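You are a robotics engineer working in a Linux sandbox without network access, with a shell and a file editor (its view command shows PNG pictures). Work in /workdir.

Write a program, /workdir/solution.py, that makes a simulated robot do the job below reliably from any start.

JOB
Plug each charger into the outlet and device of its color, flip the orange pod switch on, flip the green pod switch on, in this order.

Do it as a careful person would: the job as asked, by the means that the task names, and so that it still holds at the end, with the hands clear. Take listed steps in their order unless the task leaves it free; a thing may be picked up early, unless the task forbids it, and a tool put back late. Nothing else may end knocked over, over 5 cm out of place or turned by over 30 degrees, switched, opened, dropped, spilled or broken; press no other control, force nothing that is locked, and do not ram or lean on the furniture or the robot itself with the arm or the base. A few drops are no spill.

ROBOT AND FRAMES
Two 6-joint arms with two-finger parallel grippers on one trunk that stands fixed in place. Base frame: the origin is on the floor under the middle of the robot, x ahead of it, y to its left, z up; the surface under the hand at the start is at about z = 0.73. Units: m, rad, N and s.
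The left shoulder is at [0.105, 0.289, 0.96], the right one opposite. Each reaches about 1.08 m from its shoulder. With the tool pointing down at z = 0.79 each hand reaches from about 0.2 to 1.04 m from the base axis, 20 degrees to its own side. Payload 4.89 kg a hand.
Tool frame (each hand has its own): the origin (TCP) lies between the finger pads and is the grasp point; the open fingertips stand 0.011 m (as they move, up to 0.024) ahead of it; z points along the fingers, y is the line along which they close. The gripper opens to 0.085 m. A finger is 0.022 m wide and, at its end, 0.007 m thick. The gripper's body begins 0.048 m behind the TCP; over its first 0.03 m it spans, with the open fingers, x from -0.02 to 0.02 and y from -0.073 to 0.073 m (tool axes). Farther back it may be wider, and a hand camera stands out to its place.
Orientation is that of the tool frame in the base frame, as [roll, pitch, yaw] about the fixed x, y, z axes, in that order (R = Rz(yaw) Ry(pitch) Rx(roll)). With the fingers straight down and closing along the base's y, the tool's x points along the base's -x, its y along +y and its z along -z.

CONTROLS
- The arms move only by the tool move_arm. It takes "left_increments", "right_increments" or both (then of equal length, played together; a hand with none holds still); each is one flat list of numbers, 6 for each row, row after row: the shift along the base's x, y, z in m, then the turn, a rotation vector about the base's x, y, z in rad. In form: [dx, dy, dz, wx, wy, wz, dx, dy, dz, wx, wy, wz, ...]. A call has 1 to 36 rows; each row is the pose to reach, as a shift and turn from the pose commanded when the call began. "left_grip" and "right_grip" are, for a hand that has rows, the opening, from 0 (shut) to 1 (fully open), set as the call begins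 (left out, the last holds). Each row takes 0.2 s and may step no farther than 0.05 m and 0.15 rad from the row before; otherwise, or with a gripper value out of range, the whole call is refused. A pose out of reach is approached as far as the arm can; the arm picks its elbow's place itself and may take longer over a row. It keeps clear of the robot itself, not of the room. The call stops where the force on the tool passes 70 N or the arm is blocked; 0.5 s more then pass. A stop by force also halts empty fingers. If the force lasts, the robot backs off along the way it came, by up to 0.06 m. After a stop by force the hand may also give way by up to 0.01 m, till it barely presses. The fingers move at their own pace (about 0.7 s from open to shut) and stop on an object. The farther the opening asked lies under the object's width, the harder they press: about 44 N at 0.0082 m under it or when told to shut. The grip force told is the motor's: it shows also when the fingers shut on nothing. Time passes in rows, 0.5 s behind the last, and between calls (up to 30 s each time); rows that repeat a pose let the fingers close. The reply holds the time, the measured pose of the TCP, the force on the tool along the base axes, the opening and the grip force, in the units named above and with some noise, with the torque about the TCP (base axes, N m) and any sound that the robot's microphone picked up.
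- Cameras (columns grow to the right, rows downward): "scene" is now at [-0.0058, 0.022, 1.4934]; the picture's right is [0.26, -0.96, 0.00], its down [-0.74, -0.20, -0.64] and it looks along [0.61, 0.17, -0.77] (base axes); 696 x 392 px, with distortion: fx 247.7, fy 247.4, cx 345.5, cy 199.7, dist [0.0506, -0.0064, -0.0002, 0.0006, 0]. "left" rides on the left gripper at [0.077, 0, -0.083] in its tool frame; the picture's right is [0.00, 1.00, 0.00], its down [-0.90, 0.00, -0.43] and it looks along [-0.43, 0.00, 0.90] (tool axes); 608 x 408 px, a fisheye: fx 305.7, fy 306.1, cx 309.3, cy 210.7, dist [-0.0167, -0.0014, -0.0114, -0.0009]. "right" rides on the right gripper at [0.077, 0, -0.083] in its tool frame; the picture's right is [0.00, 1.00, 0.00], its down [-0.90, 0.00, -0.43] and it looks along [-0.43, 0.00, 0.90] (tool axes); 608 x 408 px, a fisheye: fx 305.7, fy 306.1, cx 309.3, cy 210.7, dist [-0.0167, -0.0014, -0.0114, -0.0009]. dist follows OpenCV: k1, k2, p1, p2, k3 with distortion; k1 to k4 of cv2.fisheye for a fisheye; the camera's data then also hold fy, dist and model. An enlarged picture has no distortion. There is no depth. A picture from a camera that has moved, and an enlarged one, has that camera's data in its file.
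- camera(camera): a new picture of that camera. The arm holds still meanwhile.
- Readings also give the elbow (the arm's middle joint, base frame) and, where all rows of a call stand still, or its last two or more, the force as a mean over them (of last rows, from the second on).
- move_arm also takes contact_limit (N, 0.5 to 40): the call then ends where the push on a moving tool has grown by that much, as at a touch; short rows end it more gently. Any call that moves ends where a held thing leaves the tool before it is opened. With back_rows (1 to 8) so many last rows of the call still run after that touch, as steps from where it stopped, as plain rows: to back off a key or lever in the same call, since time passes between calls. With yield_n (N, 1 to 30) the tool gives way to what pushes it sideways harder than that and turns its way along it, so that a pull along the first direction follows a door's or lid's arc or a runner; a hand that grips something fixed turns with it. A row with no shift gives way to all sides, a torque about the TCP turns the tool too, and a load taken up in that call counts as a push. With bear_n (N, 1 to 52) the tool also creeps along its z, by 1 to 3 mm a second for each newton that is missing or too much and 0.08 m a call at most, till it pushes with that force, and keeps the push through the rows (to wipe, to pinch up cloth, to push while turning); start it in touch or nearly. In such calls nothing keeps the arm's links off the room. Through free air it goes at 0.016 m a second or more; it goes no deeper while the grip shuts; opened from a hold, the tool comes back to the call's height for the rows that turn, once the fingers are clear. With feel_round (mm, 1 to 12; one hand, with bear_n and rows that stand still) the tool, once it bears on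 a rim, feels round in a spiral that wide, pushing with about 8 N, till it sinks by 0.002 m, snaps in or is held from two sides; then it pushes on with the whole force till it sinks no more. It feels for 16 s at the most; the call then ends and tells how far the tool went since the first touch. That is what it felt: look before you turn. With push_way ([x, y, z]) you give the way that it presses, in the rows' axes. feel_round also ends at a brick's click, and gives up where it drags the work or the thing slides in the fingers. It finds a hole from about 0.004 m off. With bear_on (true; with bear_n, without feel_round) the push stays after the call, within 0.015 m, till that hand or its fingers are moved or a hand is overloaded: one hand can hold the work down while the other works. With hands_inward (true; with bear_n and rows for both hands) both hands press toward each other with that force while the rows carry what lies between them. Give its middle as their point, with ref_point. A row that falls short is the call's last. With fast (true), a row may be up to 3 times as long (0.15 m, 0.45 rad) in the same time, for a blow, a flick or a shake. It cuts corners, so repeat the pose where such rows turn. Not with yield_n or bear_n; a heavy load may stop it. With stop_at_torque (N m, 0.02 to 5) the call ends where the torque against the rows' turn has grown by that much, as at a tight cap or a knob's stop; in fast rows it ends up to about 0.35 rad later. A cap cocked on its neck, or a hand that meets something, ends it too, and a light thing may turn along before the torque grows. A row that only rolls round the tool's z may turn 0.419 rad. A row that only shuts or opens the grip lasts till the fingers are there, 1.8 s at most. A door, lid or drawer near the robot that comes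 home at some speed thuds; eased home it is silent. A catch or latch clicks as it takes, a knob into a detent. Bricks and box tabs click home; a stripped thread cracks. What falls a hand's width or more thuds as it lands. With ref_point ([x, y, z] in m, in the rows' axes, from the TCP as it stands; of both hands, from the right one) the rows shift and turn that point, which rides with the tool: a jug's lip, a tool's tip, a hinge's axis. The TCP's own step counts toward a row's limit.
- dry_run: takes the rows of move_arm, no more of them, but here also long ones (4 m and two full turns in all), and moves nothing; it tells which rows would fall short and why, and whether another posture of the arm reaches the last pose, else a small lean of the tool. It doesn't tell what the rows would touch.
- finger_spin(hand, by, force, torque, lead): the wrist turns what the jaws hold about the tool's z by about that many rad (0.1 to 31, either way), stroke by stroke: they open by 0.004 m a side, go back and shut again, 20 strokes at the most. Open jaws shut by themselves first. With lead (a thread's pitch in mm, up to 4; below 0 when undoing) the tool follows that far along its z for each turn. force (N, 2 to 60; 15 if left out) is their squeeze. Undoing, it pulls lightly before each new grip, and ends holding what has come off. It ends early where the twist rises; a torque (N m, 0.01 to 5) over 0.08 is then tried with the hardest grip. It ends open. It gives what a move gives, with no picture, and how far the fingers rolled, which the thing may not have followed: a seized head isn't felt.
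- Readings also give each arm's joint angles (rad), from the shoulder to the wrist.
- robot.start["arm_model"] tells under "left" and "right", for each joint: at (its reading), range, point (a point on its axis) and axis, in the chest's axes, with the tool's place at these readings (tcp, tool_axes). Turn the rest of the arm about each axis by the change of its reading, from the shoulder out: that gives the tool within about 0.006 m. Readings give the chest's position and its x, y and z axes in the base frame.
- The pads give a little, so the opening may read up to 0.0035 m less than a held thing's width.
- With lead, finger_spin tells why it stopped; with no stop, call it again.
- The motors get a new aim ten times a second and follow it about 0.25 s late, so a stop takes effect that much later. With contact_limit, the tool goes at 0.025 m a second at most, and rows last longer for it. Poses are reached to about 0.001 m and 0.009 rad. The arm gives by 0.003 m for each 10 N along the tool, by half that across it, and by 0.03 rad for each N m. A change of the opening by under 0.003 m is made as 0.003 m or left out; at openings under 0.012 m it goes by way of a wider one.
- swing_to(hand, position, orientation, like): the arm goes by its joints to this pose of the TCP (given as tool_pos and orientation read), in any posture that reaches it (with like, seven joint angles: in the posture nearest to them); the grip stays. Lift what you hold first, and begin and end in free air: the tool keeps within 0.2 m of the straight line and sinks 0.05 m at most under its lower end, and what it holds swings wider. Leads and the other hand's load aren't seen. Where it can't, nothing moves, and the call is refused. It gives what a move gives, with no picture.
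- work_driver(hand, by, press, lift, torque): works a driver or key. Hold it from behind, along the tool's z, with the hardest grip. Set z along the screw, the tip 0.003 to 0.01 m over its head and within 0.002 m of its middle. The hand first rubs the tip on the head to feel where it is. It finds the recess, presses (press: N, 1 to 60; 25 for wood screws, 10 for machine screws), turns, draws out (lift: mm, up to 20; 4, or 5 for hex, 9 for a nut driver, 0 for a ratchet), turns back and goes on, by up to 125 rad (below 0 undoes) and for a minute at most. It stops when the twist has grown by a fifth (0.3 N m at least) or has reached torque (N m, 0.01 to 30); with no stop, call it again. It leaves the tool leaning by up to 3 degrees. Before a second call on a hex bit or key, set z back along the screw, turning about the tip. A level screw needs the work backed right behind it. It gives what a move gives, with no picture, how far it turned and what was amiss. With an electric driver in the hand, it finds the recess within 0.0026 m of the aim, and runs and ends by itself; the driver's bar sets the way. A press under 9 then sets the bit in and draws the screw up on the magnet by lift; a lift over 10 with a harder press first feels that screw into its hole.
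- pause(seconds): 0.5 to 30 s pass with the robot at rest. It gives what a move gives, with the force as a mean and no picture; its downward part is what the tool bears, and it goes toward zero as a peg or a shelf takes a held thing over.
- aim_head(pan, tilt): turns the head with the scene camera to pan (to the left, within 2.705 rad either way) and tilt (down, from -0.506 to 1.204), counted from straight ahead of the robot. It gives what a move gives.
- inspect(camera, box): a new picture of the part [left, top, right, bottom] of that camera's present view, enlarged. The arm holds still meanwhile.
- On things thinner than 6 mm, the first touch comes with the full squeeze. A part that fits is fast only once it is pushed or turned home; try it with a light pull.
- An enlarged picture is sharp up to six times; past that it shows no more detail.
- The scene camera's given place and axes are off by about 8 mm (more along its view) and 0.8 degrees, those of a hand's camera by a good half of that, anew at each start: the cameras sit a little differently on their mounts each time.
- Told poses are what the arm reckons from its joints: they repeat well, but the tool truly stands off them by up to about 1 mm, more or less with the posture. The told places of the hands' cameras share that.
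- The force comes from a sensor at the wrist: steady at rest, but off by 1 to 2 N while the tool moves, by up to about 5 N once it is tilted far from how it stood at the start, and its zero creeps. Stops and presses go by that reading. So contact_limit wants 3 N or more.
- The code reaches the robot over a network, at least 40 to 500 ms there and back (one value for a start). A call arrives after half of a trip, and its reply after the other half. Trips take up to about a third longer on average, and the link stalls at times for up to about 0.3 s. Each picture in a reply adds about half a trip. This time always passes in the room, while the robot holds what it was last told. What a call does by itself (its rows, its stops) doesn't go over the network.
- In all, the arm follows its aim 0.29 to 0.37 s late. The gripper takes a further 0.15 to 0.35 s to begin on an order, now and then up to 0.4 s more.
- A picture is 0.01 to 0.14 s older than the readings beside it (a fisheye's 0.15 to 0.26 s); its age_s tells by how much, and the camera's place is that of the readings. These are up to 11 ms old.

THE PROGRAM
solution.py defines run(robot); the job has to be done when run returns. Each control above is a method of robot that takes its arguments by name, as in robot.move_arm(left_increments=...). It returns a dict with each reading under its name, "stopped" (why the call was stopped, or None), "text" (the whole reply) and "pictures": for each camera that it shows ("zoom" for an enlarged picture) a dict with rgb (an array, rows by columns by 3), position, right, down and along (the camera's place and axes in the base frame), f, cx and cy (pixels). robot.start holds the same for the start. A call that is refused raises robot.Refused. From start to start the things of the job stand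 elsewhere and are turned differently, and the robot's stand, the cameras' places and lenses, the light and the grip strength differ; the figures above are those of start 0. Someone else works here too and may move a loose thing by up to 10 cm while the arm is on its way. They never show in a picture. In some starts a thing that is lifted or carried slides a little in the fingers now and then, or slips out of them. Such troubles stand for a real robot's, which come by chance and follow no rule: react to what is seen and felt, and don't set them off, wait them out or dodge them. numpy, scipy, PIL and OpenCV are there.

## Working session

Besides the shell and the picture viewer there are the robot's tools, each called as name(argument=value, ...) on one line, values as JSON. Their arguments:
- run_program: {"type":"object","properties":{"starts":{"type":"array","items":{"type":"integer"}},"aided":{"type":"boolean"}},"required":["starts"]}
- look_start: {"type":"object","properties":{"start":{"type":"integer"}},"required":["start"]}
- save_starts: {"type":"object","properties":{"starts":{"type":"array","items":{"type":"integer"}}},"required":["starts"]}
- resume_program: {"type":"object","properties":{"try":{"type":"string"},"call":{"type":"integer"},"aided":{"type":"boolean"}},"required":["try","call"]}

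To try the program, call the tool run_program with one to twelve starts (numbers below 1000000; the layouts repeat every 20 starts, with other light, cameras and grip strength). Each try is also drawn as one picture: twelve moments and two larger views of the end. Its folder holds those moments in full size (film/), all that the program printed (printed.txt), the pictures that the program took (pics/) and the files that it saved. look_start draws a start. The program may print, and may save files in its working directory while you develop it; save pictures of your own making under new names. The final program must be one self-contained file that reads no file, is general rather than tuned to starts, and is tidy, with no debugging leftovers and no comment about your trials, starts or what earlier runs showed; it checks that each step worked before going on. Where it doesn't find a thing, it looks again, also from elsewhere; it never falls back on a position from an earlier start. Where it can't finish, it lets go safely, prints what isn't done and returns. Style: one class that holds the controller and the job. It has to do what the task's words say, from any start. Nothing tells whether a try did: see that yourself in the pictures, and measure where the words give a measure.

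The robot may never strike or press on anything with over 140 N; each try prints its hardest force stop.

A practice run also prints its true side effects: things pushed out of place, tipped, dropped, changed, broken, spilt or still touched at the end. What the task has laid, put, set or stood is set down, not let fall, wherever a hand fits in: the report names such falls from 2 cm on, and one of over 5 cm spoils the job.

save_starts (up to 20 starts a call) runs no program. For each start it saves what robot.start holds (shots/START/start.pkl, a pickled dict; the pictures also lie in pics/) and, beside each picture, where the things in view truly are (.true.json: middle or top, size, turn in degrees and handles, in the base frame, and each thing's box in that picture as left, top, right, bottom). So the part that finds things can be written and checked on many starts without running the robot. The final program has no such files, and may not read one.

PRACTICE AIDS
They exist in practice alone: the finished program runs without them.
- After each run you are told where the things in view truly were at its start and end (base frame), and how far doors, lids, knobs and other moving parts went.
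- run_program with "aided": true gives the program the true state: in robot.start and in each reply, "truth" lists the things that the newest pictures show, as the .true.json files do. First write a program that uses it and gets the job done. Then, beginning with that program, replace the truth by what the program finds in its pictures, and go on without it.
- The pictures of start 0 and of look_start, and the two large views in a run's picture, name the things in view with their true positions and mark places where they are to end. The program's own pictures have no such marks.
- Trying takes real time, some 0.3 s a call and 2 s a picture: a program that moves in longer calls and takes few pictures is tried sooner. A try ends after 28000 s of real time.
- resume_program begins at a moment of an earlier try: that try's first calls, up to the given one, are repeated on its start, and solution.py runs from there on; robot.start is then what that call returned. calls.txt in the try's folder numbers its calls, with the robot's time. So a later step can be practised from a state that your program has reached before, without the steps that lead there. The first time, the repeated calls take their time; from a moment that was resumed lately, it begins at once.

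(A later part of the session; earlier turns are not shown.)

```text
left -> [0.661 0.515 0.83 ] at [0.6603, 0.5149, 0.8298] [3.141, 0.0, -1.866] F [-1.3, -0.9, -0.7] T [0.12, -0.17, 0.03] w 0.0473 None []
left -> [0.521 0.068 0.815] at [0.5204, 0.0684, 0.8151] [3.138, -0.001, 1.902] F [-0.7, 0.2, -0.8] T [-0.04, -0.09, 0.01] w 0.028 None []
left -> [0.583 0.065 0.815] at [0.5825, 0.0651, 0.8152] [3.138, -0.004, 1.888] F [-0.3, 0.5, -0.1] T [-0.09, -0.03, 0.0] w 0.028 None []
left -> [0.676 0.009 0.815] at [0.6758, 0.0092, 0.8149] [3.141, 0.002, 1.904] F [-0.7, -0.2, -0.3] T [0.02, -0.1, 0.0] w 0.028 None []

start 23: the program ran to its end; ended at 44 s after 29 calls; force stops 0; side effects: none; picture: runs/006_start23/film.png
truly, at the start (base frame, m): orange charger lead middle [0.639, 0.313, 0.733]; orange charger middle [0.661, 0.572, 0.747], turned -18.0 degrees; orange charger plug middle [0.665, 0.066, 0.736], turned -162.0 degrees; green charger lead middle [0.557, 0.25, 0.733]; green charger middle [0.58, 0.497, 0.747], turned -18.0 degrees; green charger plug middle [0.583, 0.015, 0.736], turned -162.0 degrees; blue charger lead middle [0.426, 0.155, 0.733]; blue charger middle [0.403, 0.39, 0.747], turned -7.0 degrees; blue charger plug middle [0.495, -0.059, 0.736], turned -151.0 degrees; charging chart middle [0.901, 0.26, 0.863], turned -89.0 degrees; yellow gear middle [0.624, -0.242, 0.752], turned -90.0 degrees
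truly, at the end (base frame, m): orange charger lead middle [0.639, 0.313, 0.733]; orange charger middle [0.661, 0.572, 0.747], turned -18.0 degrees; orange charger plug middle [0.665, 0.066, 0.736], turned -162.0 degrees; green charger lead middle [0.557, 0.25, 0.733]; green charger middle [0.58, 0.497, 0.747], turned -18.0 degrees; green charger plug middle [0.583, 0.015, 0.736], turned -162.0 degrees; blue charger lead middle [0.426, 0.155, 0.733]; blue charger middle [0.403, 0.39, 0.747], turned -7.0 degrees; blue charger plug middle [0.495, -0.059, 0.736], turned -151.0 degrees; charging chart middle [0.901, 0.26, 0.863], turned -89.0 degrees; yellow gear middle [0.624, -0.242, 0.752], turned -90.0 degrees; receiver module middle [0.678, -0.25, 0.755], turned -90.0 degrees; battery pack middle [0.678, -0.31, 0.756], turned -90.0 degrees; white gear middle [0.624, -0.31, 0.752], turned -90.0 degrees; drive housing middle [0.525, -0.32, 0.751], turned -90.0 degrees; red shaft gear middle [0.624, -0.378, 0.77], turned -90.0 degrees
truly, parts that move: red mailer right inner wall turns from 90 (shut) to 0 (open) degrees: 0 at the start, 0 to 0 on the way, 0 at the end
right -> [ 0.42 -0.55  1.1 ] at [0.4199, -0.5495, 1.0996] [3.138, 0.002, -3.142] F [0.5, 0.0, 0.0] T [0.01, 0.1, 0.0] w 0.0853 None []
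left -> [0.3781 0.55   0.9935] at [0.3788, 0.5497, 0.9933] [-3.138, 0.299, 3.141] F [0.2, -0.6, 0.5] T [0.1, 0.06, 0.04] w 0.0853 None []
left -> [0.6181 0.55   0.9935] at [0.6183, 0.55, 0.9933] [3.14, 0.302, 3.14] F [-0.3, -0.4, -0.2] T [0.06, -0.02, 0.04] w 0.0853 None []
left -> [0.6181 0.3    0.9935] at [0.6178, 0.2999, 0.9939] [3.138, 0.302, 3.14] F [-0.2, 0.2, 0.2] T [-0.01, 0.03, 0.0] w 0.0853 None []
left -> [0.6181 0.05   0.9935] at [0.618, 0.0496, 0.9936] [3.138, 0.302, 3.14] F [-0.2, -0.2, -0.2] T [0.05, 0.01, 0.04] w 0.0853 None []
left -> [0.3781 0.05   0.9935] at [0.378, 0.0503, 0.9932] [3.138, 0.302, 3.14] F [0.2, 0.1, 0.1] T [0.01, 0.06, 0.02] w 0.0853 None []
left -> [0.3781 0.3    0.9935] at [0.3776, 0.3, 0.9936] [3.14, 0.302, 3.14] F [-0.6, -0.8, 0.1] T [0.13, -0.05, 0.05] w 0.0853 None []
left -> [0.36 0.3  0.85] at [0.3596, 0.3003, 0.8503] [3.138, 0.003, 3.141] F [0.5, 0.2, 0.2] T [-0.03, 0.08, 0.01] w 0.0853 None []
left -> [0.36 0.3  0.85] at [0.3596, 0.3003, 0.8503] [3.138, 0.005, 3.141] F [0.3, 0.2, 0.3] T [-0.05, 0.05, 0.01] w 0.0281 None []
left -> [0.403 0.39  0.83 ] at [0.4035, 0.3905, 0.8302] [3.138, -0.004, -1.698] F [0.1, -0.3, 0.3] T [0.04, 0.02, 0.01] w 0.0473 None []
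left -> [0.58  0.497 0.83 ] at [0.5802, 0.4969, 0.8297] [3.141, -0.003, -1.882] F [-0.1, 0.0, 0.0] T [-0.01, -0.01, -0.01] w 0.0473 None []
left -> [0.661 0.572 0.83 ] at [0.6614, 0.5721, 0.8297] [3.141, -0.003, -1.882] F [0.0, 0.1, 0.2] T [-0.03, 0.0, 0.01] w 0.0473 None []
left -> [ 0.495 -0.059  0.815] at [0.4949, -0.0589, 0.8155] [3.138, -0.002, 2.079] F [0.6, 0.0, 0.3] T [0.0, 0.1, 0.01] w 0.0281 None []
left -> [0.583 0.015 0.815] at [0.5832, 0.0152, 0.8148] [3.14, 0.0, 1.889] F [0.2, -0.2, -0.2] T [0.01, 0.03, 0.01] w 0.0281 None []
left -> [0.665 0.066 0.815] at [0.665, 0.0663, 0.8151] [3.14, 0.0, 1.889] F [-0.4, -0.4, 0.1] T [0.05, -0.06, -0.01] w 0.0281 None []

start 24: the program ran to its end; ended at 40 s after 29 calls; force stops 0; side effects: none; picture: runs/006_start24/film.png
truly, at the start (base frame, m): orange charger lead middle [0.728, 0.231, 0.733]; orange charger middle [0.737, 0.491, 0.747], turned -15.0 degrees; orange charger plug middle [0.767, -0.014, 0.736], turned -159.0 degrees; green charger lead middle [0.609, 0.201, 0.733]; green charger middle [0.651, 0.445, 0.747], turned -23.0 degrees; green charger plug middle [0.615, -0.036, 0.736], turned -167.0 degrees; blue charger lead middle [0.59, 0.314, 0.733]; blue charger middle [0.61, 0.548, 0.747], turned -17.0 degrees; blue charger plug middle [0.627, 0.098, 0.736], turned -162.0 degrees; yellow gear middle [0.724, -0.192, 0.752], turned -90.0 degrees; drive housing middle [0.625, -0.27, 0.751], turned -90.0 degrees; white gear middle [0.724, -0.26, 0.752], turned -90.0 degrees; receiver module middle [0.778, -0.2, 0.755], turned -90.0 degrees; red shaft gear middle [0.724, -0.328, 0.77], turned -90.0 degrees
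truly, at the end (base frame, m): orange charger lead middle [0.728, 0.231, 0.733]; orange charger middle [0.737, 0.491, 0.747], turned -15.0 degrees; orange charger plug middle [0.767, -0.014, 0.736], turned -159.0 degrees; green charger lead middle [0.609, 0.201, 0.733]; green charger middle [0.651, 0.445, 0.747], turned -23.0 degrees; green charger plug middle [0.615, -0.036, 0.736], turned -167.0 degrees; blue charger lead middle [0.59, 0.314, 0.733]; blue charger middle [0.61, 0.548, 0.747], turned -17.0 degrees; blue charger plug middle [0.627, 0.098, 0.736], turned -162.0 degrees; yellow gear middle [0.724, -0.192, 0.752], turned -90.0 degrees; receiver module middle [0.778, -0.2, 0.755], turned -90.0 degrees; battery pack middle [0.778, -0.26, 0.756], turned -90.0 degrees; white gear middle [0.724, -0.26, 0.752], turned -90.0 degrees; drive housing middle [0.625, -0.27, 0.751], turned -90.0 degrees; drive motor middle [0.778, -0.32, 0.755], turned -90.0 degrees; red shaft gear middle [0.724, -0.328, 0.77], turned -90.0 degrees
truly, parts that move: red mailer right inner wall turns from 90 (shut) to 0 (open) degrees: 0 at the start, 0 to 0 on the way, 0 at the end; red mailer right front ear turns from 90 (shut) to 0 (open) degrees: -0 at the start, -0 to -0 on the way, -0 at the end; red mailer right wall top turns from 90 (shut) to 0 (open) degrees: 0 at the start, 0 to 0 on the way, 0 at the end; red mailer right outer wall turns from 90 (shut) to 0 (open) degrees: -0 at the start, -0 to -0 on the way, -0 at the end
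right -> [ 0.42 -0.55  1.1 ] at [0.4199, -0.55, 1.0995] [3.138, 0.002, 3.141] F [0.3, -0.2, -0.8] T [0.03, 0.06, 0.01] w 0.0852 None []
left -> [0.3781 0.55   0.9935] at [0.3781, 0.5501, 0.9939] [-3.14, 0.297, -3.136] F [-0.8, -1.2, 0.5] T [0.19, -0.1, 0.07] w 0.0852 None []
left -> [0.6181 0.55   0.9935] at [0.6187, 0.55, 0.9933] [3.14, 0.298, -3.14] F [-0.7, -0.6, 0.1] T [0.07, -0.1, 0.04] w 0.0852 None []
left -> [0.6181 0.3    0.9935] at [0.6182, 0.3001, 0.9935] [3.141, 0.297, -3.138] F [-0.7, -0.5, 0.2] T [0.09, -0.09, 0.03] w 0.0852 None []
left -> [0.6181 0.05   0.9935] at [0.6179, 0.0502, 0.9936] [3.14, 0.295, -3.138] F [-0.4, -0.4, 0.4] T [0.07, -0.05, 0.03] w 0.0852 None []
left -> [0.3781 0.05   0.9935] at [0.3784, 0.0499, 0.994] [-3.141, 0.298, -3.14] F [-0.7, -0.7, 0.4] T [0.11, -0.08, 0.05] w 0.0852 None []
left -> [0.3781 0.3    0.9935] at [0.3781, 0.2998, 0.9936] [-3.14, 0.3, -3.14] F [-0.6, -0.5, 0.4] T [0.09, -0.09, 0.04] w 0.0852 None []
left -> [0.36 0.3  0.85] at [0.3598, 0.3003, 0.8502] [-3.14, -0.002, -3.14] F [-0.3, 0.0, 0.4] T [0.0, -0.05, 0.01] w 0.0852 None []
left -> [0.36 0.3  0.85] at [0.3598, 0.3003, 0.8503] [-3.14, -0.002, -3.14] F [-0.3, -0.1, 0.5] T [0.01, -0.05, 0.03] w 0.0284 None []
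left -> [0.61  0.548 0.83 ] at [0.6097, 0.5475, 0.8297] [-3.138, -0.002, -1.867] F [-0.3, 0.0, 0.4] T [0.0, -0.07, 0.0] w 0.0464 None []
left -> [0.651 0.445 0.83 ] at [0.6508, 0.4445, 0.8303] [-3.14, 0.0, -1.972] F [-0.1, 0.2, -0.1] T [-0.03, -0.01, 0.0] w 0.0464 None []
left -> [0.737 0.491 0.83 ] at [0.7371, 0.4908, 0.8303] [3.14, -0.002, -1.834] F [-0.5, 0.1, 0.0] T [-0.03, -0.08, -0.01] w 0.0464 None []
left -> [0.627 0.098 0.815] at [0.6273, 0.098, 0.815] [-3.141, 0.001, 1.883] F [-0.2, -0.1, 0.2] T [0.01, -0.03, 0.0] w 0.0284 None []
left -> [ 0.615 -0.036  0.815] at [0.6151, -0.0361, 0.8151] [-3.14, -0.003, 1.797] F [-0.1, 0.0, 0.3] T [-0.01, 0.0, 0.0] w 0.0284 None []
left -> [ 0.767 -0.014  0.815] at [0.767, -0.0137, 0.8149] [3.14, 0.002, 1.935] F [0.0, 0.1, 0.4] T [-0.02, -0.02, 0.0] w 0.0284 None []

start 25: the program ran to its end; ended at 45 s after 29 calls; force stops 0; side effects: none; picture: runs/006_start25/film.png
truly, at the start (base frame, m): orange charger lead middle [0.625, 0.208, 0.733]; orange charger middle [0.654, 0.467, 0.747], turned -19.0 degrees; orange charger plug middle [0.645, -0.039, 0.736], turned -163.0 degrees; green charger lead middle [0.563, 0.245, 0.733]; green charger middle [0.58, 0.492, 0.747], turned -17.0 degrees; green charger plug middle [0.595, 0.01, 0.736], turned -161.0 degrees; blue charger lead middle [0.454, 0.131, 0.733]; blue charger middle [0.471, 0.367, 0.747], turned -16.0 degrees; blue charger plug middle [0.487, -0.091, 0.736], turned -160.0 degrees; yellow gear middle [0.624, -0.242, 0.752], turned -90.0 degrees; receiver module middle [0.678, -0.25, 0.755], turned -90.0 degrees; white gear middle [0.624, -0.31, 0.752], turned -90.0 degrees; drive housing middle [0.525, -0.32, 0.751], turned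 -90.0 degrees; battery pack middle [0.678, -0.31, 0.756], turned -90.0 degrees; charging chart middle [0.899, 0.298, 0.863], turned -89.0 degrees; red shaft gear middle [0.624, -0.378, 0.77], turned -90.0 degrees
truly, at the end (base frame, m): orange charger lead middle [0.625, 0.208, 0.733]; orange charger middle [0.654, 0.467, 0.747], turned -19.0 degrees; orange charger plug middle [0.645, -0.039, 0.736], turned -163.0 degrees; green charger lead middle [0.563, 0.245, 0.733]; green charger middle [0.58, 0.492, 0.747], turned -17.0 degrees; green charger plug middle [0.595, 0.01, 0.736], turned -161.0 degrees; blue charger lead middle [0.454, 0.131, 0.733]; blue charger middle [0.471, 0.367, 0.747], turned -16.0 degrees; blue charger plug middle [0.487, -0.091, 0.736], turned -160.0 degrees; yellow gear middle [0.624, -0.242, 0.752], turned -90.0 degrees; receiver module middle [0.678, -0.25, 0.755], turned -90.0 degrees; white gear middle [0.624, -0.31, 0.752], turned -90.0 degrees; battery pack middle [0.678, -0.31, 0.756], turned -90.0 degrees; drive housing middle [0.525, -0.32, 0.751], turned -90.0 degrees; drive motor middle [0.678, -0.37, 0.755], turned -90.0 degrees; red shaft gear middle [0.624, -0.378, 0.77], turned -90.0 degrees
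truly, parts that move: red mailer right inner wall turns from 90 (shut) to 0 (open) degrees: 0 at the start, 0 to 0 on the way, 0 at the end
right -> [ 0.42 -0.55  1.1 ] at [0.4196, -0.5506, 1.1001] [3.135, 0.002, 3.138] F [0.0, 0.2, -0.2] T [-0.04, 0.02, 0.0] w 0.0853 None []
left -> [0.3781 0.55   0.9935] at [0.378, 0.5499, 0.9933] [3.14, 0.302, -3.14] F [0.4, -1.0, -0.4] T [0.14, 0.04, 0.03] w 0.0853 None []
left -> [0.6181 0.55   0.9935] at [0.6183, 0.5499, 0.9929] [3.14, 0.302, -3.14] F [-0.7, -0.7, -0.3] T [0.11, -0.1, 0.0] w 0.0853 None []
left -> [0.6181 0.3    0.9935] at [0.6176, 0.3, 0.9933] [3.14, 0.302, -3.14] F [-0.3, -0.4, 0.2] T [0.06, -0.05, 0.03] w 0.0853 None []
left -> [0.6181 0.05   0.9935] at [0.6177, 0.0494, 0.9931] [3.14, 0.302, -3.14] F [0.0, -0.7, 0.1] T [0.09, 0.0, 0.03] w 0.0853 None []
left -> [0.3781 0.05   0.9935] at [0.3778, 0.0508, 0.9932] [3.14, 0.302, -3.14] F [-0.6, -0.6, 0.0] T [0.08, -0.1, 0.01] w 0.0853 None []
left -> [0.3781 0.3    0.9935] at [0.3776, 0.2997, 0.993] [3.14, 0.302, 3.14] F [-0.2, -1.6, 0.4] T [0.22, -0.02, 0.06] w 0.0853 None []
left -> [0.36 0.3  0.85] at [0.36, 0.3003, 0.8497] [3.138, -0.004, 3.14] F [-0.1, -0.2, -0.1] T [0.04, 0.0, 0.0] w 0.0853 None []
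left -> [0.36 0.3  0.85] at [0.3599, 0.3003, 0.8498] [3.138, -0.002, 3.14] F [-0.5, -0.2, -0.2] T [0.03, -0.07, 0.0] w 0.0276 None []
left -> [0.471 0.367 0.83 ] at [0.4703, 0.3668, 0.83] [3.14, -0.003, -1.848] F [-0.1, -0.4, 0.0] T [0.06, -0.02, -0.01] w 0.0468 None []
left -> [0.58  0.492 0.83 ] at [0.5796, 0.4925, 0.8303] [3.14, 0.0, -1.866] F [-0.1, -0.5, -0.2] T [0.06, 0.0, -0.01] w 0.0468 None []
left -> [0.654 0.467 0.83 ] at [0.6537, 0.4668, 0.83] [3.14, 0.002, -1.901] F [0.0, -0.2, -0.5] T [0.01, -0.01, -0.01] w 0.0468 None []
left -> [ 0.487 -0.091  0.815] at [0.4865, -0.0909, 0.8149] [3.14, -0.002, 1.923] F [0.1, -0.1, -0.3] T [0.02, 0.03, -0.01] w 0.0276 None []
left -> [0.595 0.01  0.815] at [0.5949, 0.0105, 0.8152] [3.14, -0.002, 1.906] F [0.1, -0.9, -0.1] T [0.12, 0.01, 0.0] w 0.0276 None []
left -> [ 0.645 -0.039  0.815] at [0.6448, -0.0387, 0.8148] [3.14, -0.002, 1.869] F [-0.1, -0.1, -0.1] T [0.01, 0.01, 0.0] w 0.0276 None []

start 26: the program ran to its end; ended at 45 s after 29 calls; force stops 0; side effects: none; picture: runs/006_start26/film.png
truly, at the start (base frame, m): orange charger lead middle [0.642, 0.236, 0.734]; orange charger middle [0.675, 0.494, 0.747], turned -20.0 degrees; orange charger plug middle [0.656, -0.012, 0.736], turned -164.0 degrees; green charger lead middle [0.615, 0.296, 0.733]; green charger middle [0.61, 0.544, 0.747], turned -11.0 degrees; green charger plug middle [0.668, 0.065, 0.736], turned -156.0 degrees; blue charger lead middle [0.471, 0.169, 0.733]; blue charger middle [0.469, 0.406, 0.747], turned -12.0 degrees; blue charger plug middle [0.521, -0.05, 0.736], turned -156.0 degrees; yellow gear middle [0.624, -0.242, 0.752], turned -90.0 degrees
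truly, at the end (base frame, m): orange charger lead middle [0.642, 0.236, 0.734]; orange charger middle [0.675, 0.494, 0.747], turned -20.0 degrees; orange charger plug middle [0.656, -0.012, 0.736], turned -164.0 degrees; green charger lead middle [0.615, 0.296, 0.733]; green charger middle [0.61, 0.544, 0.747], turned -11.0 degrees; green charger plug middle [0.668, 0.065, 0.736], turned -156.0 degrees; blue charger lead middle [0.471, 0.169, 0.733]; blue charger middle [0.469, 0.406, 0.747], turned -12.0 degrees; blue charger plug middle [0.521, -0.05, 0.736], turned -156.0 degrees; yellow gear middle [0.624, -0.242, 0.752], turned -90.0 degrees; receiver module middle [0.678, -0.25, 0.755], turned -90.0 degrees; battery pack middle [0.678, -0.31, 0.756], turned -90.0 degrees; white gear middle [0.624, -0.31, 0.752], turned -90.0 degrees; drive housing middle [0.525, -0.32, 0.751], turned -90.0 degrees; charging chart middle [0.892, 0.26, 0.863], turned -89.0 degrees; drive motor middle [0.678, -0.37, 0.755], turned -90.0 degrees
truly, parts that move: red mailer right inner wall turns from 90 (shut) to 0 (open) degrees: 0 at the start, 0 to 0 on the way, 0 at the end
right -> [ 0.42 -0.55  1.1 ] at [0.4197, -0.55, 1.0996] [3.138, 0.002, 3.142] F [-0.1, 0.0, 0.4] T [0.0, -0.01, 0.01] w 0.0853 None []
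left -> [0.3781 0.55   0.9935] at [0.3778, 0.5497, 0.994] [-3.138, 0.3, -3.142] F [0.1, -0.9, -0.9] T [0.11, -0.02, 0.03] w 0.0853 None []
left -> [0.6181 0.55   0.9935] at [0.6176, 0.5495, 0.9935] [-3.138, 0.3, -3.142] F [-0.6, -0.3, -0.2] T [0.02, -0.1, 0.02] w 0.0853 None []
left -> [0.6181 0.3    0.9935] at [0.6174, 0.3003, 0.9937] [-3.138, 0.3, -3.142] F [0.1, 0.4, -0.1] T [-0.06, 0.0, -0.02] w 0.0853 None []
left -> [0.6181 0.05   0.9935] at [0.6176, 0.0495, 0.9937] [-3.138, 0.3, -3.142] F [0.0, 0.0, -1.1] T [-0.02, -0.05, 0.0] w 0.0853 None []
left -> [0.3781 0.05   0.9935] at [0.3777, 0.0507, 0.9939] [-3.138, 0.3, -3.142] F [0.4, -1.0, -0.5] T [0.13, 0.02, 0.05] w 0.0853 None []
left -> [0.3781 0.3    0.9935] at [0.3775, 0.2998, 0.9936] [-3.138, 0.3, -3.142] F [-0.7, -0.8, -0.5] T [0.1, -0.13, 0.04] w 0.0853 None []
left -> [0.36 0.3  0.85] at [0.3594, 0.3, 0.85] [3.14, 0.002, -3.141] F [0.5, 0.4, -0.5] T [-0.07, 0.09, 0.02] w 0.0853 None []
left -> [0.36 0.3  0.85] at [0.3594, 0.3, 0.85] [3.14, 0.003, -3.141] F [0.5, 0.5, -0.7] T [-0.08, 0.09, 0.03] w 0.0275 None []
left -> [0.469 0.406 0.83 ] at [0.4685, 0.4062, 0.8299] [-3.142, -0.004, -1.782] F [0.3, -0.7, -0.3] T [0.09, 0.04, 0.01] w 0.0468 None []
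left -> [0.61  0.544 0.83 ] at [0.6099, 0.5438, 0.8297] [-3.138, -0.004, -1.765] F [-0.9, 0.0, -0.3] T [0.0, -0.13, 0.0] w 0.0468 None []
left -> [0.675 0.494 0.83 ] at [0.6747, 0.4939, 0.8302] [3.14, 0.0, -1.92] F [0.1, 0.1, -0.4] T [-0.03, 0.02, 0.02] w 0.0468 None []
left -> [ 0.521 -0.05   0.815] at [0.5201, -0.05, 0.8148] [3.138, -0.002, 1.991] F [0.4, 0.2, -0.1] T [-0.01, 0.07, 0.0] w 0.0275 None []
left -> [0.668 0.065 0.815] at [0.6677, 0.0657, 0.8151] [-3.142, 0.0, 1.991] F [-0.1, 0.4, -0.6] T [-0.07, -0.02, 0.0] w 0.0275 None []
left -> [ 0.656 -0.012  0.815] at [0.6551, -0.0116, 0.8152] [3.142, 0.0, 1.85] F [-0.4, 0.1, -0.6] T [0.0, -0.05, 0.01] w 0.0275 None []

start 27: the program ran to its end; ended at 47 s after 29 calls; force stops 0; side effects: none; picture: runs/006_start27/film.png
truly, at the start (base frame, m): orange charger lead middle [0.637, 0.249, 0.733]; orange charger middle [0.675, 0.507, 0.747], turned -21.0 degrees; orange charger plug middle [0.649, 0.001, 0.736], turned -165.0 degrees; green charger lead middle [0.637, 0.448, 0.733]; green charger middle [0.672, 0.698, 0.747], turned -16.0 degrees; green charger plug middle [0.689, 0.216, 0.736], turned -160.0 degrees; blue charger lead middle [0.476, 0.231, 0.733]; blue charger middle [0.445, 0.465, 0.747], turned -5.0 degrees; blue charger plug middle [0.552, 0.02, 0.736], turned -149.0 degrees; yellow gear middle [0.624, -0.142, 0.752], turned -90.0 degrees; charging chart middle [0.897, 0.35, 0.863], turned -88.0 degrees; drive housing middle [0.525, -0.22, 0.751], turned -90.0 degrees; white gear middle [0.624, -0.21, 0.752], turned -90.0 degrees; receiver module middle [0.678, -0.15, 0.755], turned -90.0 degrees; battery pack middle [0.678, -0.21, 0.756], turned -90.0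 degrees; red shaft gear middle [0.624, -0.278, 0.77], turned -90.0 degrees
truly, at the end (base frame, m): orange charger lead middle [0.637, 0.249, 0.733]; orange charger middle [0.675, 0.507, 0.747], turned -21.0 degrees; orange charger plug middle [0.649, 0.001, 0.736], turned -165.0 degrees; green charger lead middle [0.637, 0.448, 0.733]; green charger middle [0.672, 0.698, 0.747], turned -16.0 degrees; green charger plug middle [0.689, 0.216, 0.736], turned -160.0 degrees; blue charger lead middle [0.476, 0.231, 0.733]; blue charger middle [0.445, 0.465, 0.747], turned -5.0 degrees; blue charger plug middle [0.552, 0.02, 0.736], turned -149.0 degrees; yellow gear middle [0.624, -0.142, 0.752], turned -90.0 degrees; receiver module middle [0.678, -0.15, 0.755], turned -90.0 degrees; battery pack middle [0.678, -0.21, 0.756], turned -90.0 degrees; white gear middle [0.624, -0.21, 0.752], turned -90.0 degrees; drive housing middle [0.525, -0.22, 0.751], turned -90.0 degrees; drive motor middle [0.678, -0.27, 0.755], turned -90.0 degrees; red shaft gear middle [0.624, -0.278, 0.77], turned -90.0 degrees
right -> [ 0.42 -0.55  1.1 ] at [0.4196, -0.5505, 1.0998] [3.138, 0.0, -3.142] F [0.2, 0.5, 0.0] T [-0.06, 0.04, 0.01] w 0.085 None []
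left -> [0.3781 0.55   0.9935] at [0.3787, 0.5498, 0.9933] [3.141, 0.297, 3.138] F [0.3, -1.4, -0.3] T [0.21, 0.01, 0.07] w 0.085 None []
left -> [0.6181 0.55   0.9935] at [0.6183, 0.5499, 0.9933] [-3.141, 0.295, 3.138] F [-1.6, -0.9, -0.4] T [0.13, -0.24, 0.03] w 0.085 None []
left -> [0.6181 0.3    0.9935] at [0.6178, 0.3001, 0.994] [-3.14, 0.299, 3.141] F [0.2, -0.4, -0.3] T [0.06, 0.0, 0.01] w 0.085 None []
left -> [0.6181 0.05   0.9935] at [0.6178, 0.05, 0.9936] [-3.14, 0.299, 3.141] F [-0.3, -0.9, 0.2] T [0.13, -0.04, 0.04] w 0.085 None []
left -> [0.3781 0.05   0.9935] at [0.3781, 0.0498, 0.9938] [-3.14, 0.299, 3.141] F [0.1, -1.0, -0.7] T [0.15, -0.03, 0.04] w 0.085 None []
left -> [0.3781 0.3    0.9935] at [0.3776, 0.2995, 0.994] [-3.14, 0.299, 3.141] F [0.0, -1.2, 0.1] T [0.16, -0.03, 0.04] w 0.085 None []
left -> [0.36 0.3  0.85] at [0.3595, 0.3001, 0.8502] [-3.14, 0.0, 3.14] F [0.3, 0.0, 0.7] T [-0.01, 0.05, 0.0] w 0.085 None []
left -> [0.36 0.3  0.85] at [0.3594, 0.3001, 0.8501] [-3.14, 0.0, -3.141] F [0.3, -0.1, 0.6] T [0.0, 0.05, 0.0] w 0.0285 None []
left -> [0.445 0.465 0.83 ] at [0.4452, 0.4651, 0.8302] [-3.14, 0.0, -1.656] F [-0.1, -0.9, 0.1] T [0.11, -0.02, -0.01] w 0.0472 None []
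left -> [0.672 0.698 0.83 ] at [0.6721, 0.6984, 0.8302] [3.14, 0.0, -1.847] F [-0.2, -0.6, 0.4] T [0.07, -0.04, 0.0] w 0.0472 None []
left -> [0.675 0.507 0.83 ] at [0.6754, 0.5072, 0.8303] [-3.138, -0.002, -1.934] F [-0.4, 0.7, -0.2] T [-0.1, -0.04, -0.01] w 0.0472 None []
left -> [0.552 0.02  0.815] at [0.5518, 0.0198, 0.8149] [-3.141, 0.0, 2.113] F [0.4, -0.1, 0.7] T [0.0, 0.06, -0.01] w 0.0285 None []
left -> [0.689 0.216 0.815] at [0.6888, 0.2163, 0.8151] [-3.138, -0.003, 1.923] F [-0.1, -0.3, -0.6] T [0.04, -0.02, -0.01] w 0.0285 None []
left -> [0.649 0.001 0.815] at [0.6484, 0.001, 0.815] [-3.142, 0.002, 1.832] F [0.2, -0.1, -0.1] T [0.0, 0.03, 0.0] w 0.0285 None []

start 28: the program ran to its end; ended at 53 s after 29 calls; force stops 0; side effects: none; picture: runs/006_start28/film.png
truly, at the start (base frame, m): orange charger lead middle [0.734, 0.32, 0.733]; orange charger middle [0.77, 0.578, 0.747], turned -21.0 degrees; orange charger plug middle [0.748, 0.072, 0.736], turned -165.0 degrees; green charger lead middle [0.668, 0.334, 0.733]; green charger middle [0.695, 0.581, 0.747], turned -19.0 degrees; green charger plug middle [0.692, 0.099, 0.736], turned -163.0 degrees; blue charger lead middle [0.586, 0.174, 0.733]; blue charger middle [0.541, 0.406, 0.747], turned -1.0 degrees; blue charger plug middle [0.676, -0.032, 0.736], turned -145.0 degrees; yellow gear middle [0.724, -0.192, 0.752], turned -90.0 degrees; drive housing middle [0.625, -0.27, 0.751], turned -90.0 degrees; white gear middle [0.724, -0.26, 0.752], turned -90.0 degrees; receiver module middle [0.778, -0.2, 0.755], turned -90.0 degrees; battery pack middle [0.778, -0.26, 0.756], turned -90.0 degrees; red shaft gear middle [0.724, -0.328, 0.77], turned -90.0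 degrees
truly, at the end (base frame, m): orange charger lead middle [0.734, 0.32, 0.733]; orange charger middle [0.77, 0.578, 0.747], turned -21.0 degrees; orange charger plug middle [0.748, 0.072, 0.736], turned -165.0 degrees; green charger lead middle [0.668, 0.334, 0.733]; green charger middle [0.695, 0.581, 0.747], turned -19.0 degrees; green charger plug middle [0.692, 0.099, 0.736], turned -163.0 degrees; blue charger lead middle [0.586, 0.174, 0.733]; blue charger middle [0.541, 0.406, 0.747], turned -1.0 degrees; blue charger plug middle [0.676, -0.032, 0.736], turned -145.0 degrees; yellow gear middle [0.724, -0.192, 0.752], turned -90.0 degrees; receiver module middle [0.778, -0.2, 0.755], turned -90.0 degrees; battery pack middle [0.778, -0.26, 0.756], turned -90.0 degrees; white gear middle [0.724, -0.26, 0.752], turned -90.0 degrees; drive housing middle [0.625, -0.27, 0.751], turned -90.0 degrees; charging chart middle [1.008, 0.343, 0.863], turned -90.0 degrees; drive motor middle [0.778, -0.32, 0.755], turned -90.0 degrees
truly, parts that move: red mailer right inner wall turns from 90 (shut) to 0 (open) degrees: 0 at the start, 0 to 0 on the way, 0 at the end; red mailer right front ear turns from 90 (shut) to 0 (open) degrees: -0 at the start, -0 to -0 on the way, -0 at the end; red mailer right wall top turns from 90 (shut) to 0 (open) degrees: 0 at the start, 0 to 0 on the way, 0 at the end; red mailer right outer wall turns from 90 (shut) to 0 (open) degrees: -0 at the start, -0 to -0 on the way, -0 at the end
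right -> [ 0.42 -0.55  1.1 ] at [0.4195, -0.5501, 1.0998] [3.136, 0.002, 3.14] F [0.6, -0.1, -0.1] T [0.03, 0.1, -0.01] w 0.0853 None []
left -> [0.3781 0.55   0.9935] at [0.3778, 0.5502, 0.9936] [3.141, 0.298, 3.141] F [-0.2, 1.0, -0.9] T [-0.13, -0.07, -0.02] w 0.0853 None []
left -> [0.6181 0.55   0.9935] at [0.6181, 0.5497, 0.9931] [3.141, 0.298, 3.141] F [-0.5, 0.7, -0.2] T [-0.1, -0.09, -0.02] w 0.0853 None []
left -> [0.6181 0.3    0.9935] at [0.6178, 0.3, 0.9932] [3.141, 0.298, 3.141] F [-0.7, 1.2, 0.0] T [-0.16, -0.08, -0.04] w 0.0853 None []
left -> [0.6181 0.05   0.9935] at [0.6179, 0.0502, 0.9932] [3.141, 0.298, 3.141] F [-0.3, 0.7, -0.3] T [-0.08, -0.04, -0.02] w 0.0853 None []
left -> [0.3781 0.05   0.9935] at [0.378, 0.0502, 0.9933] [3.141, 0.298, 3.141] F [-0.5, 0.8, 0.3] T [-0.1, -0.06, -0.03] w 0.0853 None []
left -> [0.3781 0.3    0.9935] at [0.3777, 0.2997, 0.9931] [3.141, 0.298, 3.141] F [-0.2, 0.5, -0.1] T [-0.07, -0.04, 0.0] w 0.0853 None []
left -> [0.36 0.3  0.85] at [0.3594, 0.2999, 0.8499] [-3.14, -0.004, -3.141] F [0.5, 0.0, 0.9] T [0.0, 0.08, 0.01] w 0.0853 None []
left -> [0.36 0.3  0.85] at [0.3594, 0.2999, 0.85] [-3.14, -0.002, -3.141] F [0.6, -0.1, 0.5] T [0.01, 0.09, 0.01] w 0.028 None []
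left -> [0.541 0.406 0.83 ] at [0.5404, 0.4063, 0.8299] [-3.14, 0.002, -1.589] F [0.2, -0.2, 0.2] T [0.01, 0.03, 0.01] w 0.0468 None []
left -> [0.695 0.581 0.83 ] at [0.6948, 0.581, 0.8299] [-3.142, 0.0, -1.899] F [0.2, 0.3, 0.3] T [-0.05, 0.03, -0.01] w 0.0468 None []
left -> [0.77  0.578 0.83 ] at [0.7695, 0.5778, 0.8296] [3.142, 0.0, -1.934] F [0.2, -0.3, -0.1] T [0.04, 0.03, 0.0] w 0.0468 None []
left -> [ 0.676 -0.032  0.815] at [0.676, -0.032, 0.8145] [3.138, -0.002, 2.183] F [-0.5, -0.2, 0.3] T [0.03, -0.06, 0.0] w 0.028 None []
left -> [0.692 0.099 0.815] at [0.6914, 0.099, 0.8148] [3.138, 0.0, 1.867] F [0.3, -0.3, 0.6] T [0.03, 0.04, 0.0] w 0.028 None []
left -> [0.748 0.072 0.815] at [0.7475, 0.0719, 0.8152] [-3.14, 0.002, 1.833] F [-0.3, -0.5, 0.1] T [0.06, -0.04, 0.0] w 0.028 None []

start 29: the program ran to its end; ended at 40 s after 29 calls; force stops 0; side effects: none; picture: runs/006_start29/film.png
truly, at the start (base frame, m): orange charger lead middle [0.6, 0.178, 0.733]; orange charger middle [0.65, 0.433, 0.747], turned -28.0 degrees; orange charger plug middle [0.567, -0.067, 0.736], turned -172.0 degrees; green charger lead middle [0.566, 0.329, 0.733]; green charger middle [0.638, 0.566, 0.747], turned -29.0 degrees; green charger plug middle [0.546, 0.093, 0.736], turned -173.0 degrees; blue charger lead middle [0.43, 0.149, 0.733]; blue charger middle [0.439, 0.385, 0.747], turned -15.0 degrees; blue charger plug middle [0.469, -0.072, 0.736], turned -159.0 degrees; yellow gear middle [0.624, -0.242, 0.752], turned -90.0 degrees; receiver module middle [0.678, -0.25, 0.755], turned -90.0 degrees; white gear middle [0.624, -0.31, 0.752], turned -90.0 degrees; drive housing middle [0.525, -0.32, 0.751], turned -90.0 degrees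; battery pack middle [0.678, -0.31, 0.756], turned -90.0 degrees; red shaft gear middle [0.624, -0.378, 0.77], turned -90.0 degrees; charging chart middle [0.899, 0.282, 0.863], turned -89.0 degrees
truly, at the end (base frame, m): orange charger lead middle [0.6, 0.178, 0.733]; orange charger middle [0.65, 0.433, 0.747], turned -28.0 degrees; orange charger plug middle [0.567, -0.067, 0.736], turned -172.0 degrees; green charger lead middle [0.566, 0.329, 0.733]; green charger middle [0.638, 0.566, 0.747], turned -29.0 degrees; green charger plug middle [0.546, 0.093, 0.736], turned -173.0 degrees; blue charger lead middle [0.43, 0.149, 0.733]; blue charger middle [0.439, 0.385, 0.747], turned -15.0 degrees; blue charger plug middle [0.469, -0.072, 0.736], turned -159.0 degrees; yellow gear middle [0.624, -0.242, 0.752], turned -90.0 degrees; receiver module middle [0.678, -0.25, 0.755], turned -90.0 degrees; white gear middle [0.624, -0.31, 0.752], turned -90.0 degrees; drive housing middle [0.525, -0.32, 0.751], turned -90.0 degrees; battery pack middle [0.678, -0.31, 0.756], turned -90.0 degrees; red shaft gear middle [0.624, -0.378, 0.77], turned -90.0 degrees; drive motor middle [0.678, -0.37, 0.755], turned -90.0 degrees
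truly, parts that move: red mailer right inner wall turns from 90 (shut) to 0 (open) degrees: 0 at the start, 0 to 0 on the way, 0 at the end
right -> [ 0.42 -0.55  1.1 ] at [0.4195, -0.5493, 1.1001] [3.136, 0.002, 3.14] F [0.0, 0.3, 1.1] T [-0.07, 0.01, -0.02] w 0.0853 None []
left -> [0.3781 0.55   0.9935] at [0.378, 0.5501, 0.9933] [-3.138, 0.3, 3.138] F [-0.3, 0.0, 0.4] T [0.03, -0.08, 0.03] w 0.0853 None []
left -> [0.6181 0.55   0.9935] at [0.6181, 0.5503, 0.9936] [-3.138, 0.298, 3.138] F [-0.4, -0.1, 0.5] T [0.02, -0.07, 0.02] w 0.0853 None []
left -> [0.6181 0.3    0.9935] at [0.618, 0.3, 0.9934] [-3.141, 0.299, 3.138] F [-0.5, 0.0, 0.9] T [0.01, -0.06, 0.01] w 0.0853 None []
left -> [0.6181 0.05   0.9935] at [0.618, 0.0503, 0.9933] [-3.141, 0.299, 3.138] F [-0.4, 0.2, 1.1] T [-0.01, -0.02, 0.02] w 0.0853 None []
left -> [0.3781 0.05   0.9935] at [0.3776, 0.051, 0.9935] [-3.141, 0.301, 3.138] F [-0.2, -0.2, 0.8] T [0.04, -0.01, 0.05] w 0.0853 None []
left -> [0.3781 0.3    0.9935] at [0.3779, 0.3003, 0.9929] [-3.141, 0.301, 3.138] F [-0.3, -0.1, 0.2] T [0.04, -0.05, 0.04] w 0.0853 None []
left -> [0.36 0.3  0.85] at [0.3598, 0.3003, 0.8497] [3.14, 0.0, 3.139] F [0.0, 0.0, 0.2] T [0.01, -0.01, 0.01] w 0.0853 None []
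left -> [0.36 0.3  0.85] at [0.3598, 0.3003, 0.8498] [3.14, 0.0, 3.139] F [0.0, -0.1, 0.0] T [0.02, -0.01, 0.0] w 0.0275 None []
left -> [0.439 0.385 0.83 ] at [0.4395, 0.3852, 0.8302] [3.14, 0.002, -1.834] F [-0.2, 0.1, 0.2] T [-0.03, -0.03, -0.01] w 0.0469 None []
left -> [0.638 0.566 0.83 ] at [0.6379, 0.5665, 0.8298] [3.138, 0.002, -2.08] F [-0.3, 0.3, 0.1] T [-0.03, -0.06, -0.01] w 0.0462 None []
left -> [0.65  0.433 0.83 ] at [0.6496, 0.4331, 0.8303] [-3.138, 0.0, -2.061] F [-0.3, -0.1, 0.2] T [0.03, -0.06, -0.01] w 0.0462 None []
left -> [ 0.469 -0.072  0.815] at [0.4686, -0.0713, 0.8145] [-3.142, 0.002, 1.936] F [-0.2, 0.2, 0.1] T [-0.02, -0.01, 0.01] w 0.0286 None []
left -> [0.546 0.093 0.815] at [0.546, 0.0937, 0.8147] [-3.14, 0.004, 1.693] F [0.0, 0.6, -0.2] T [-0.06, 0.0, 0.0] w 0.0286 None []
left -> [ 0.567 -0.067  0.815] at [0.5666, -0.067, 0.8149] [3.14, 0.002, 1.711] F [-0.2, 0.2, -0.1] T [-0.03, -0.01, 0.02] w 0.0286 None []
```

```bash
cd /workdir; ls runs; ls runs/*start28 runs/*start28/pics; cut -c1-200 runs/*start28/printed.txt
```

```text
002_start0
003_start0
004_start0
005_start0
006_start20
006_start21
006_start22
006_start23
006_start24
006_start25
006_start26
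006_start27
006_start28
006_start29
runs/006_start28:
calls.txt
film
film.png
pics
printed.txt
solution.py
truth.json

runs/006_start28/pics:
000_left.json
000_left.png
000_right.json
000_right.png
000_scene.json
000_scene.png
004_left.json
004_left.png
006_left.json
006_left.png
009_left.json
009_left.png
011_left.json
011_left.png
014_left.json
014_left.png
016_left.json
016_left.png
019_zoom.json
019_zoom.png
021_zoom.json
021_zoom.png
024_zoom.json
024_zoom.png
026_zoom.json
026_zoom.png
029_zoom.json
029_zoom.png
032_zoom.json
032_zoom.png
034_zoom.json
034_zoom.png
037_zoom.json
037_zoom.png
right -> [ 0.42 -0.55  1.1 ] at [0.4195, -0.5501, 1.0998] [3.136, 0.002, 3.14] F [0.6, -0.1, -0.1] T [0.03, 0.1, -0.01] w 0.0853 None []
left -> [0.3781 0.55   0.9935] at [0.3778, 0.5502, 0.9936] [3.141, 0.298, 3.141] F [-0.2, 1.0, -0.9] T [-0.13, -0.07, -0.02] w 0.0853 None []
left -> [0.6181 0.55   0.9935] at [0.6181, 0.5497, 0.9931] [3.141, 0.298, 3.141] F [-0.5, 0.7, -0.2] T [-0.1, -0.09, -0.02] w 0.0853 None []
left -> [0.6181 0.3    0.9935] at [0.6178, 0.3, 0.9932] [3.141, 0.298, 3.141] F [-0.7, 1.2, 0.0] T [-0.16, -0.08, -0.04] w 0.0853 None []
left -> [0.6181 0.05   0.9935] at [0.6179, 0.0502, 0.9932] [3.141, 0.298, 3.141] F [-0.3, 0.7, -0.3] T [-0.08, -0.04, -0.02] w 0.0853 None []
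left -> [0.3781 0.05   0.9935] at [0.378, 0.0502, 0.9933] [3.141, 0.298, 3.141] F [-0.5, 0.8, 0.3] T [-0.1, -0.06, -0.03] w 0.0853 None []
left -> [0.3781 0.3    0.9935] at [0.3777, 0.2997, 0.9931] [3.141, 0.298, 3.141] F [-0.2, 0.5, -0.1] T [-0.07, -0.04, 0.0] w 0.0853 None []
left -> [0.36 0.3  0.85] at [0.3594, 0.2999, 0.8499] [-3.14, -0.004, -3.141] F [0.5, 0.0, 0.9] T [0.0, 0.08, 0.01] w 0.0853 None []
left -> [0.36 0.3  0.85] at [0.3594, 0.2999, 0.85] [-3.14, -0.002, -3.141] F [0.6, -0.1, 0.5] T [0.01, 0.09, 0.01] w 0.028 None []
left -> [0.541 0.406 0.83 ] at [0.5404, 0.4063, 0.8299] [-3.14, 0.002, -1.589] F [0.2, -0.2, 0.2] T [0.01, 0.03, 0.01] w 0.0468 None []
left -> [0.695 0.581 0.83 ] at [0.6948, 0.581, 0.8299] [-3.142, 0.0, -1.899] F [0.2, 0.3, 0.3] T [-0.05, 0.03, -0.01] w 0.0468 None []
left -> [0.77  0.578 0.83 ] at [0.7695, 0.5778, 0.8296] [3.142, 0.0, -1.934] F [0.2, -0.3, -0.1] T [0.04, 0.03, 0.0] w 0.0468 None []
left -> [ 0.676 -0.032  0.815] at [0.676, -0.032, 0.8145] [3.138, -0.002, 2.183] F [-0.5, -0.2, 0.3] T [0.03, -0.06, 0.0] w 0.028 None []
left -> [0.692 0.099 0.815] at [0.6914, 0.099, 0.8148] [3.138, 0.0, 1.867] F [0.3, -0.3, 0.6] T [0.03, 0.04, 0.0] w 0.028 None []
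left -> [0.748 0.072 0.815] at [0.7475, 0.0719, 0.8152] [-3.14, 0.002, 1.833] F [-0.3, -0.5, 0.1] T [0.06, -0.04, 0.0] w 0.028 None []
```

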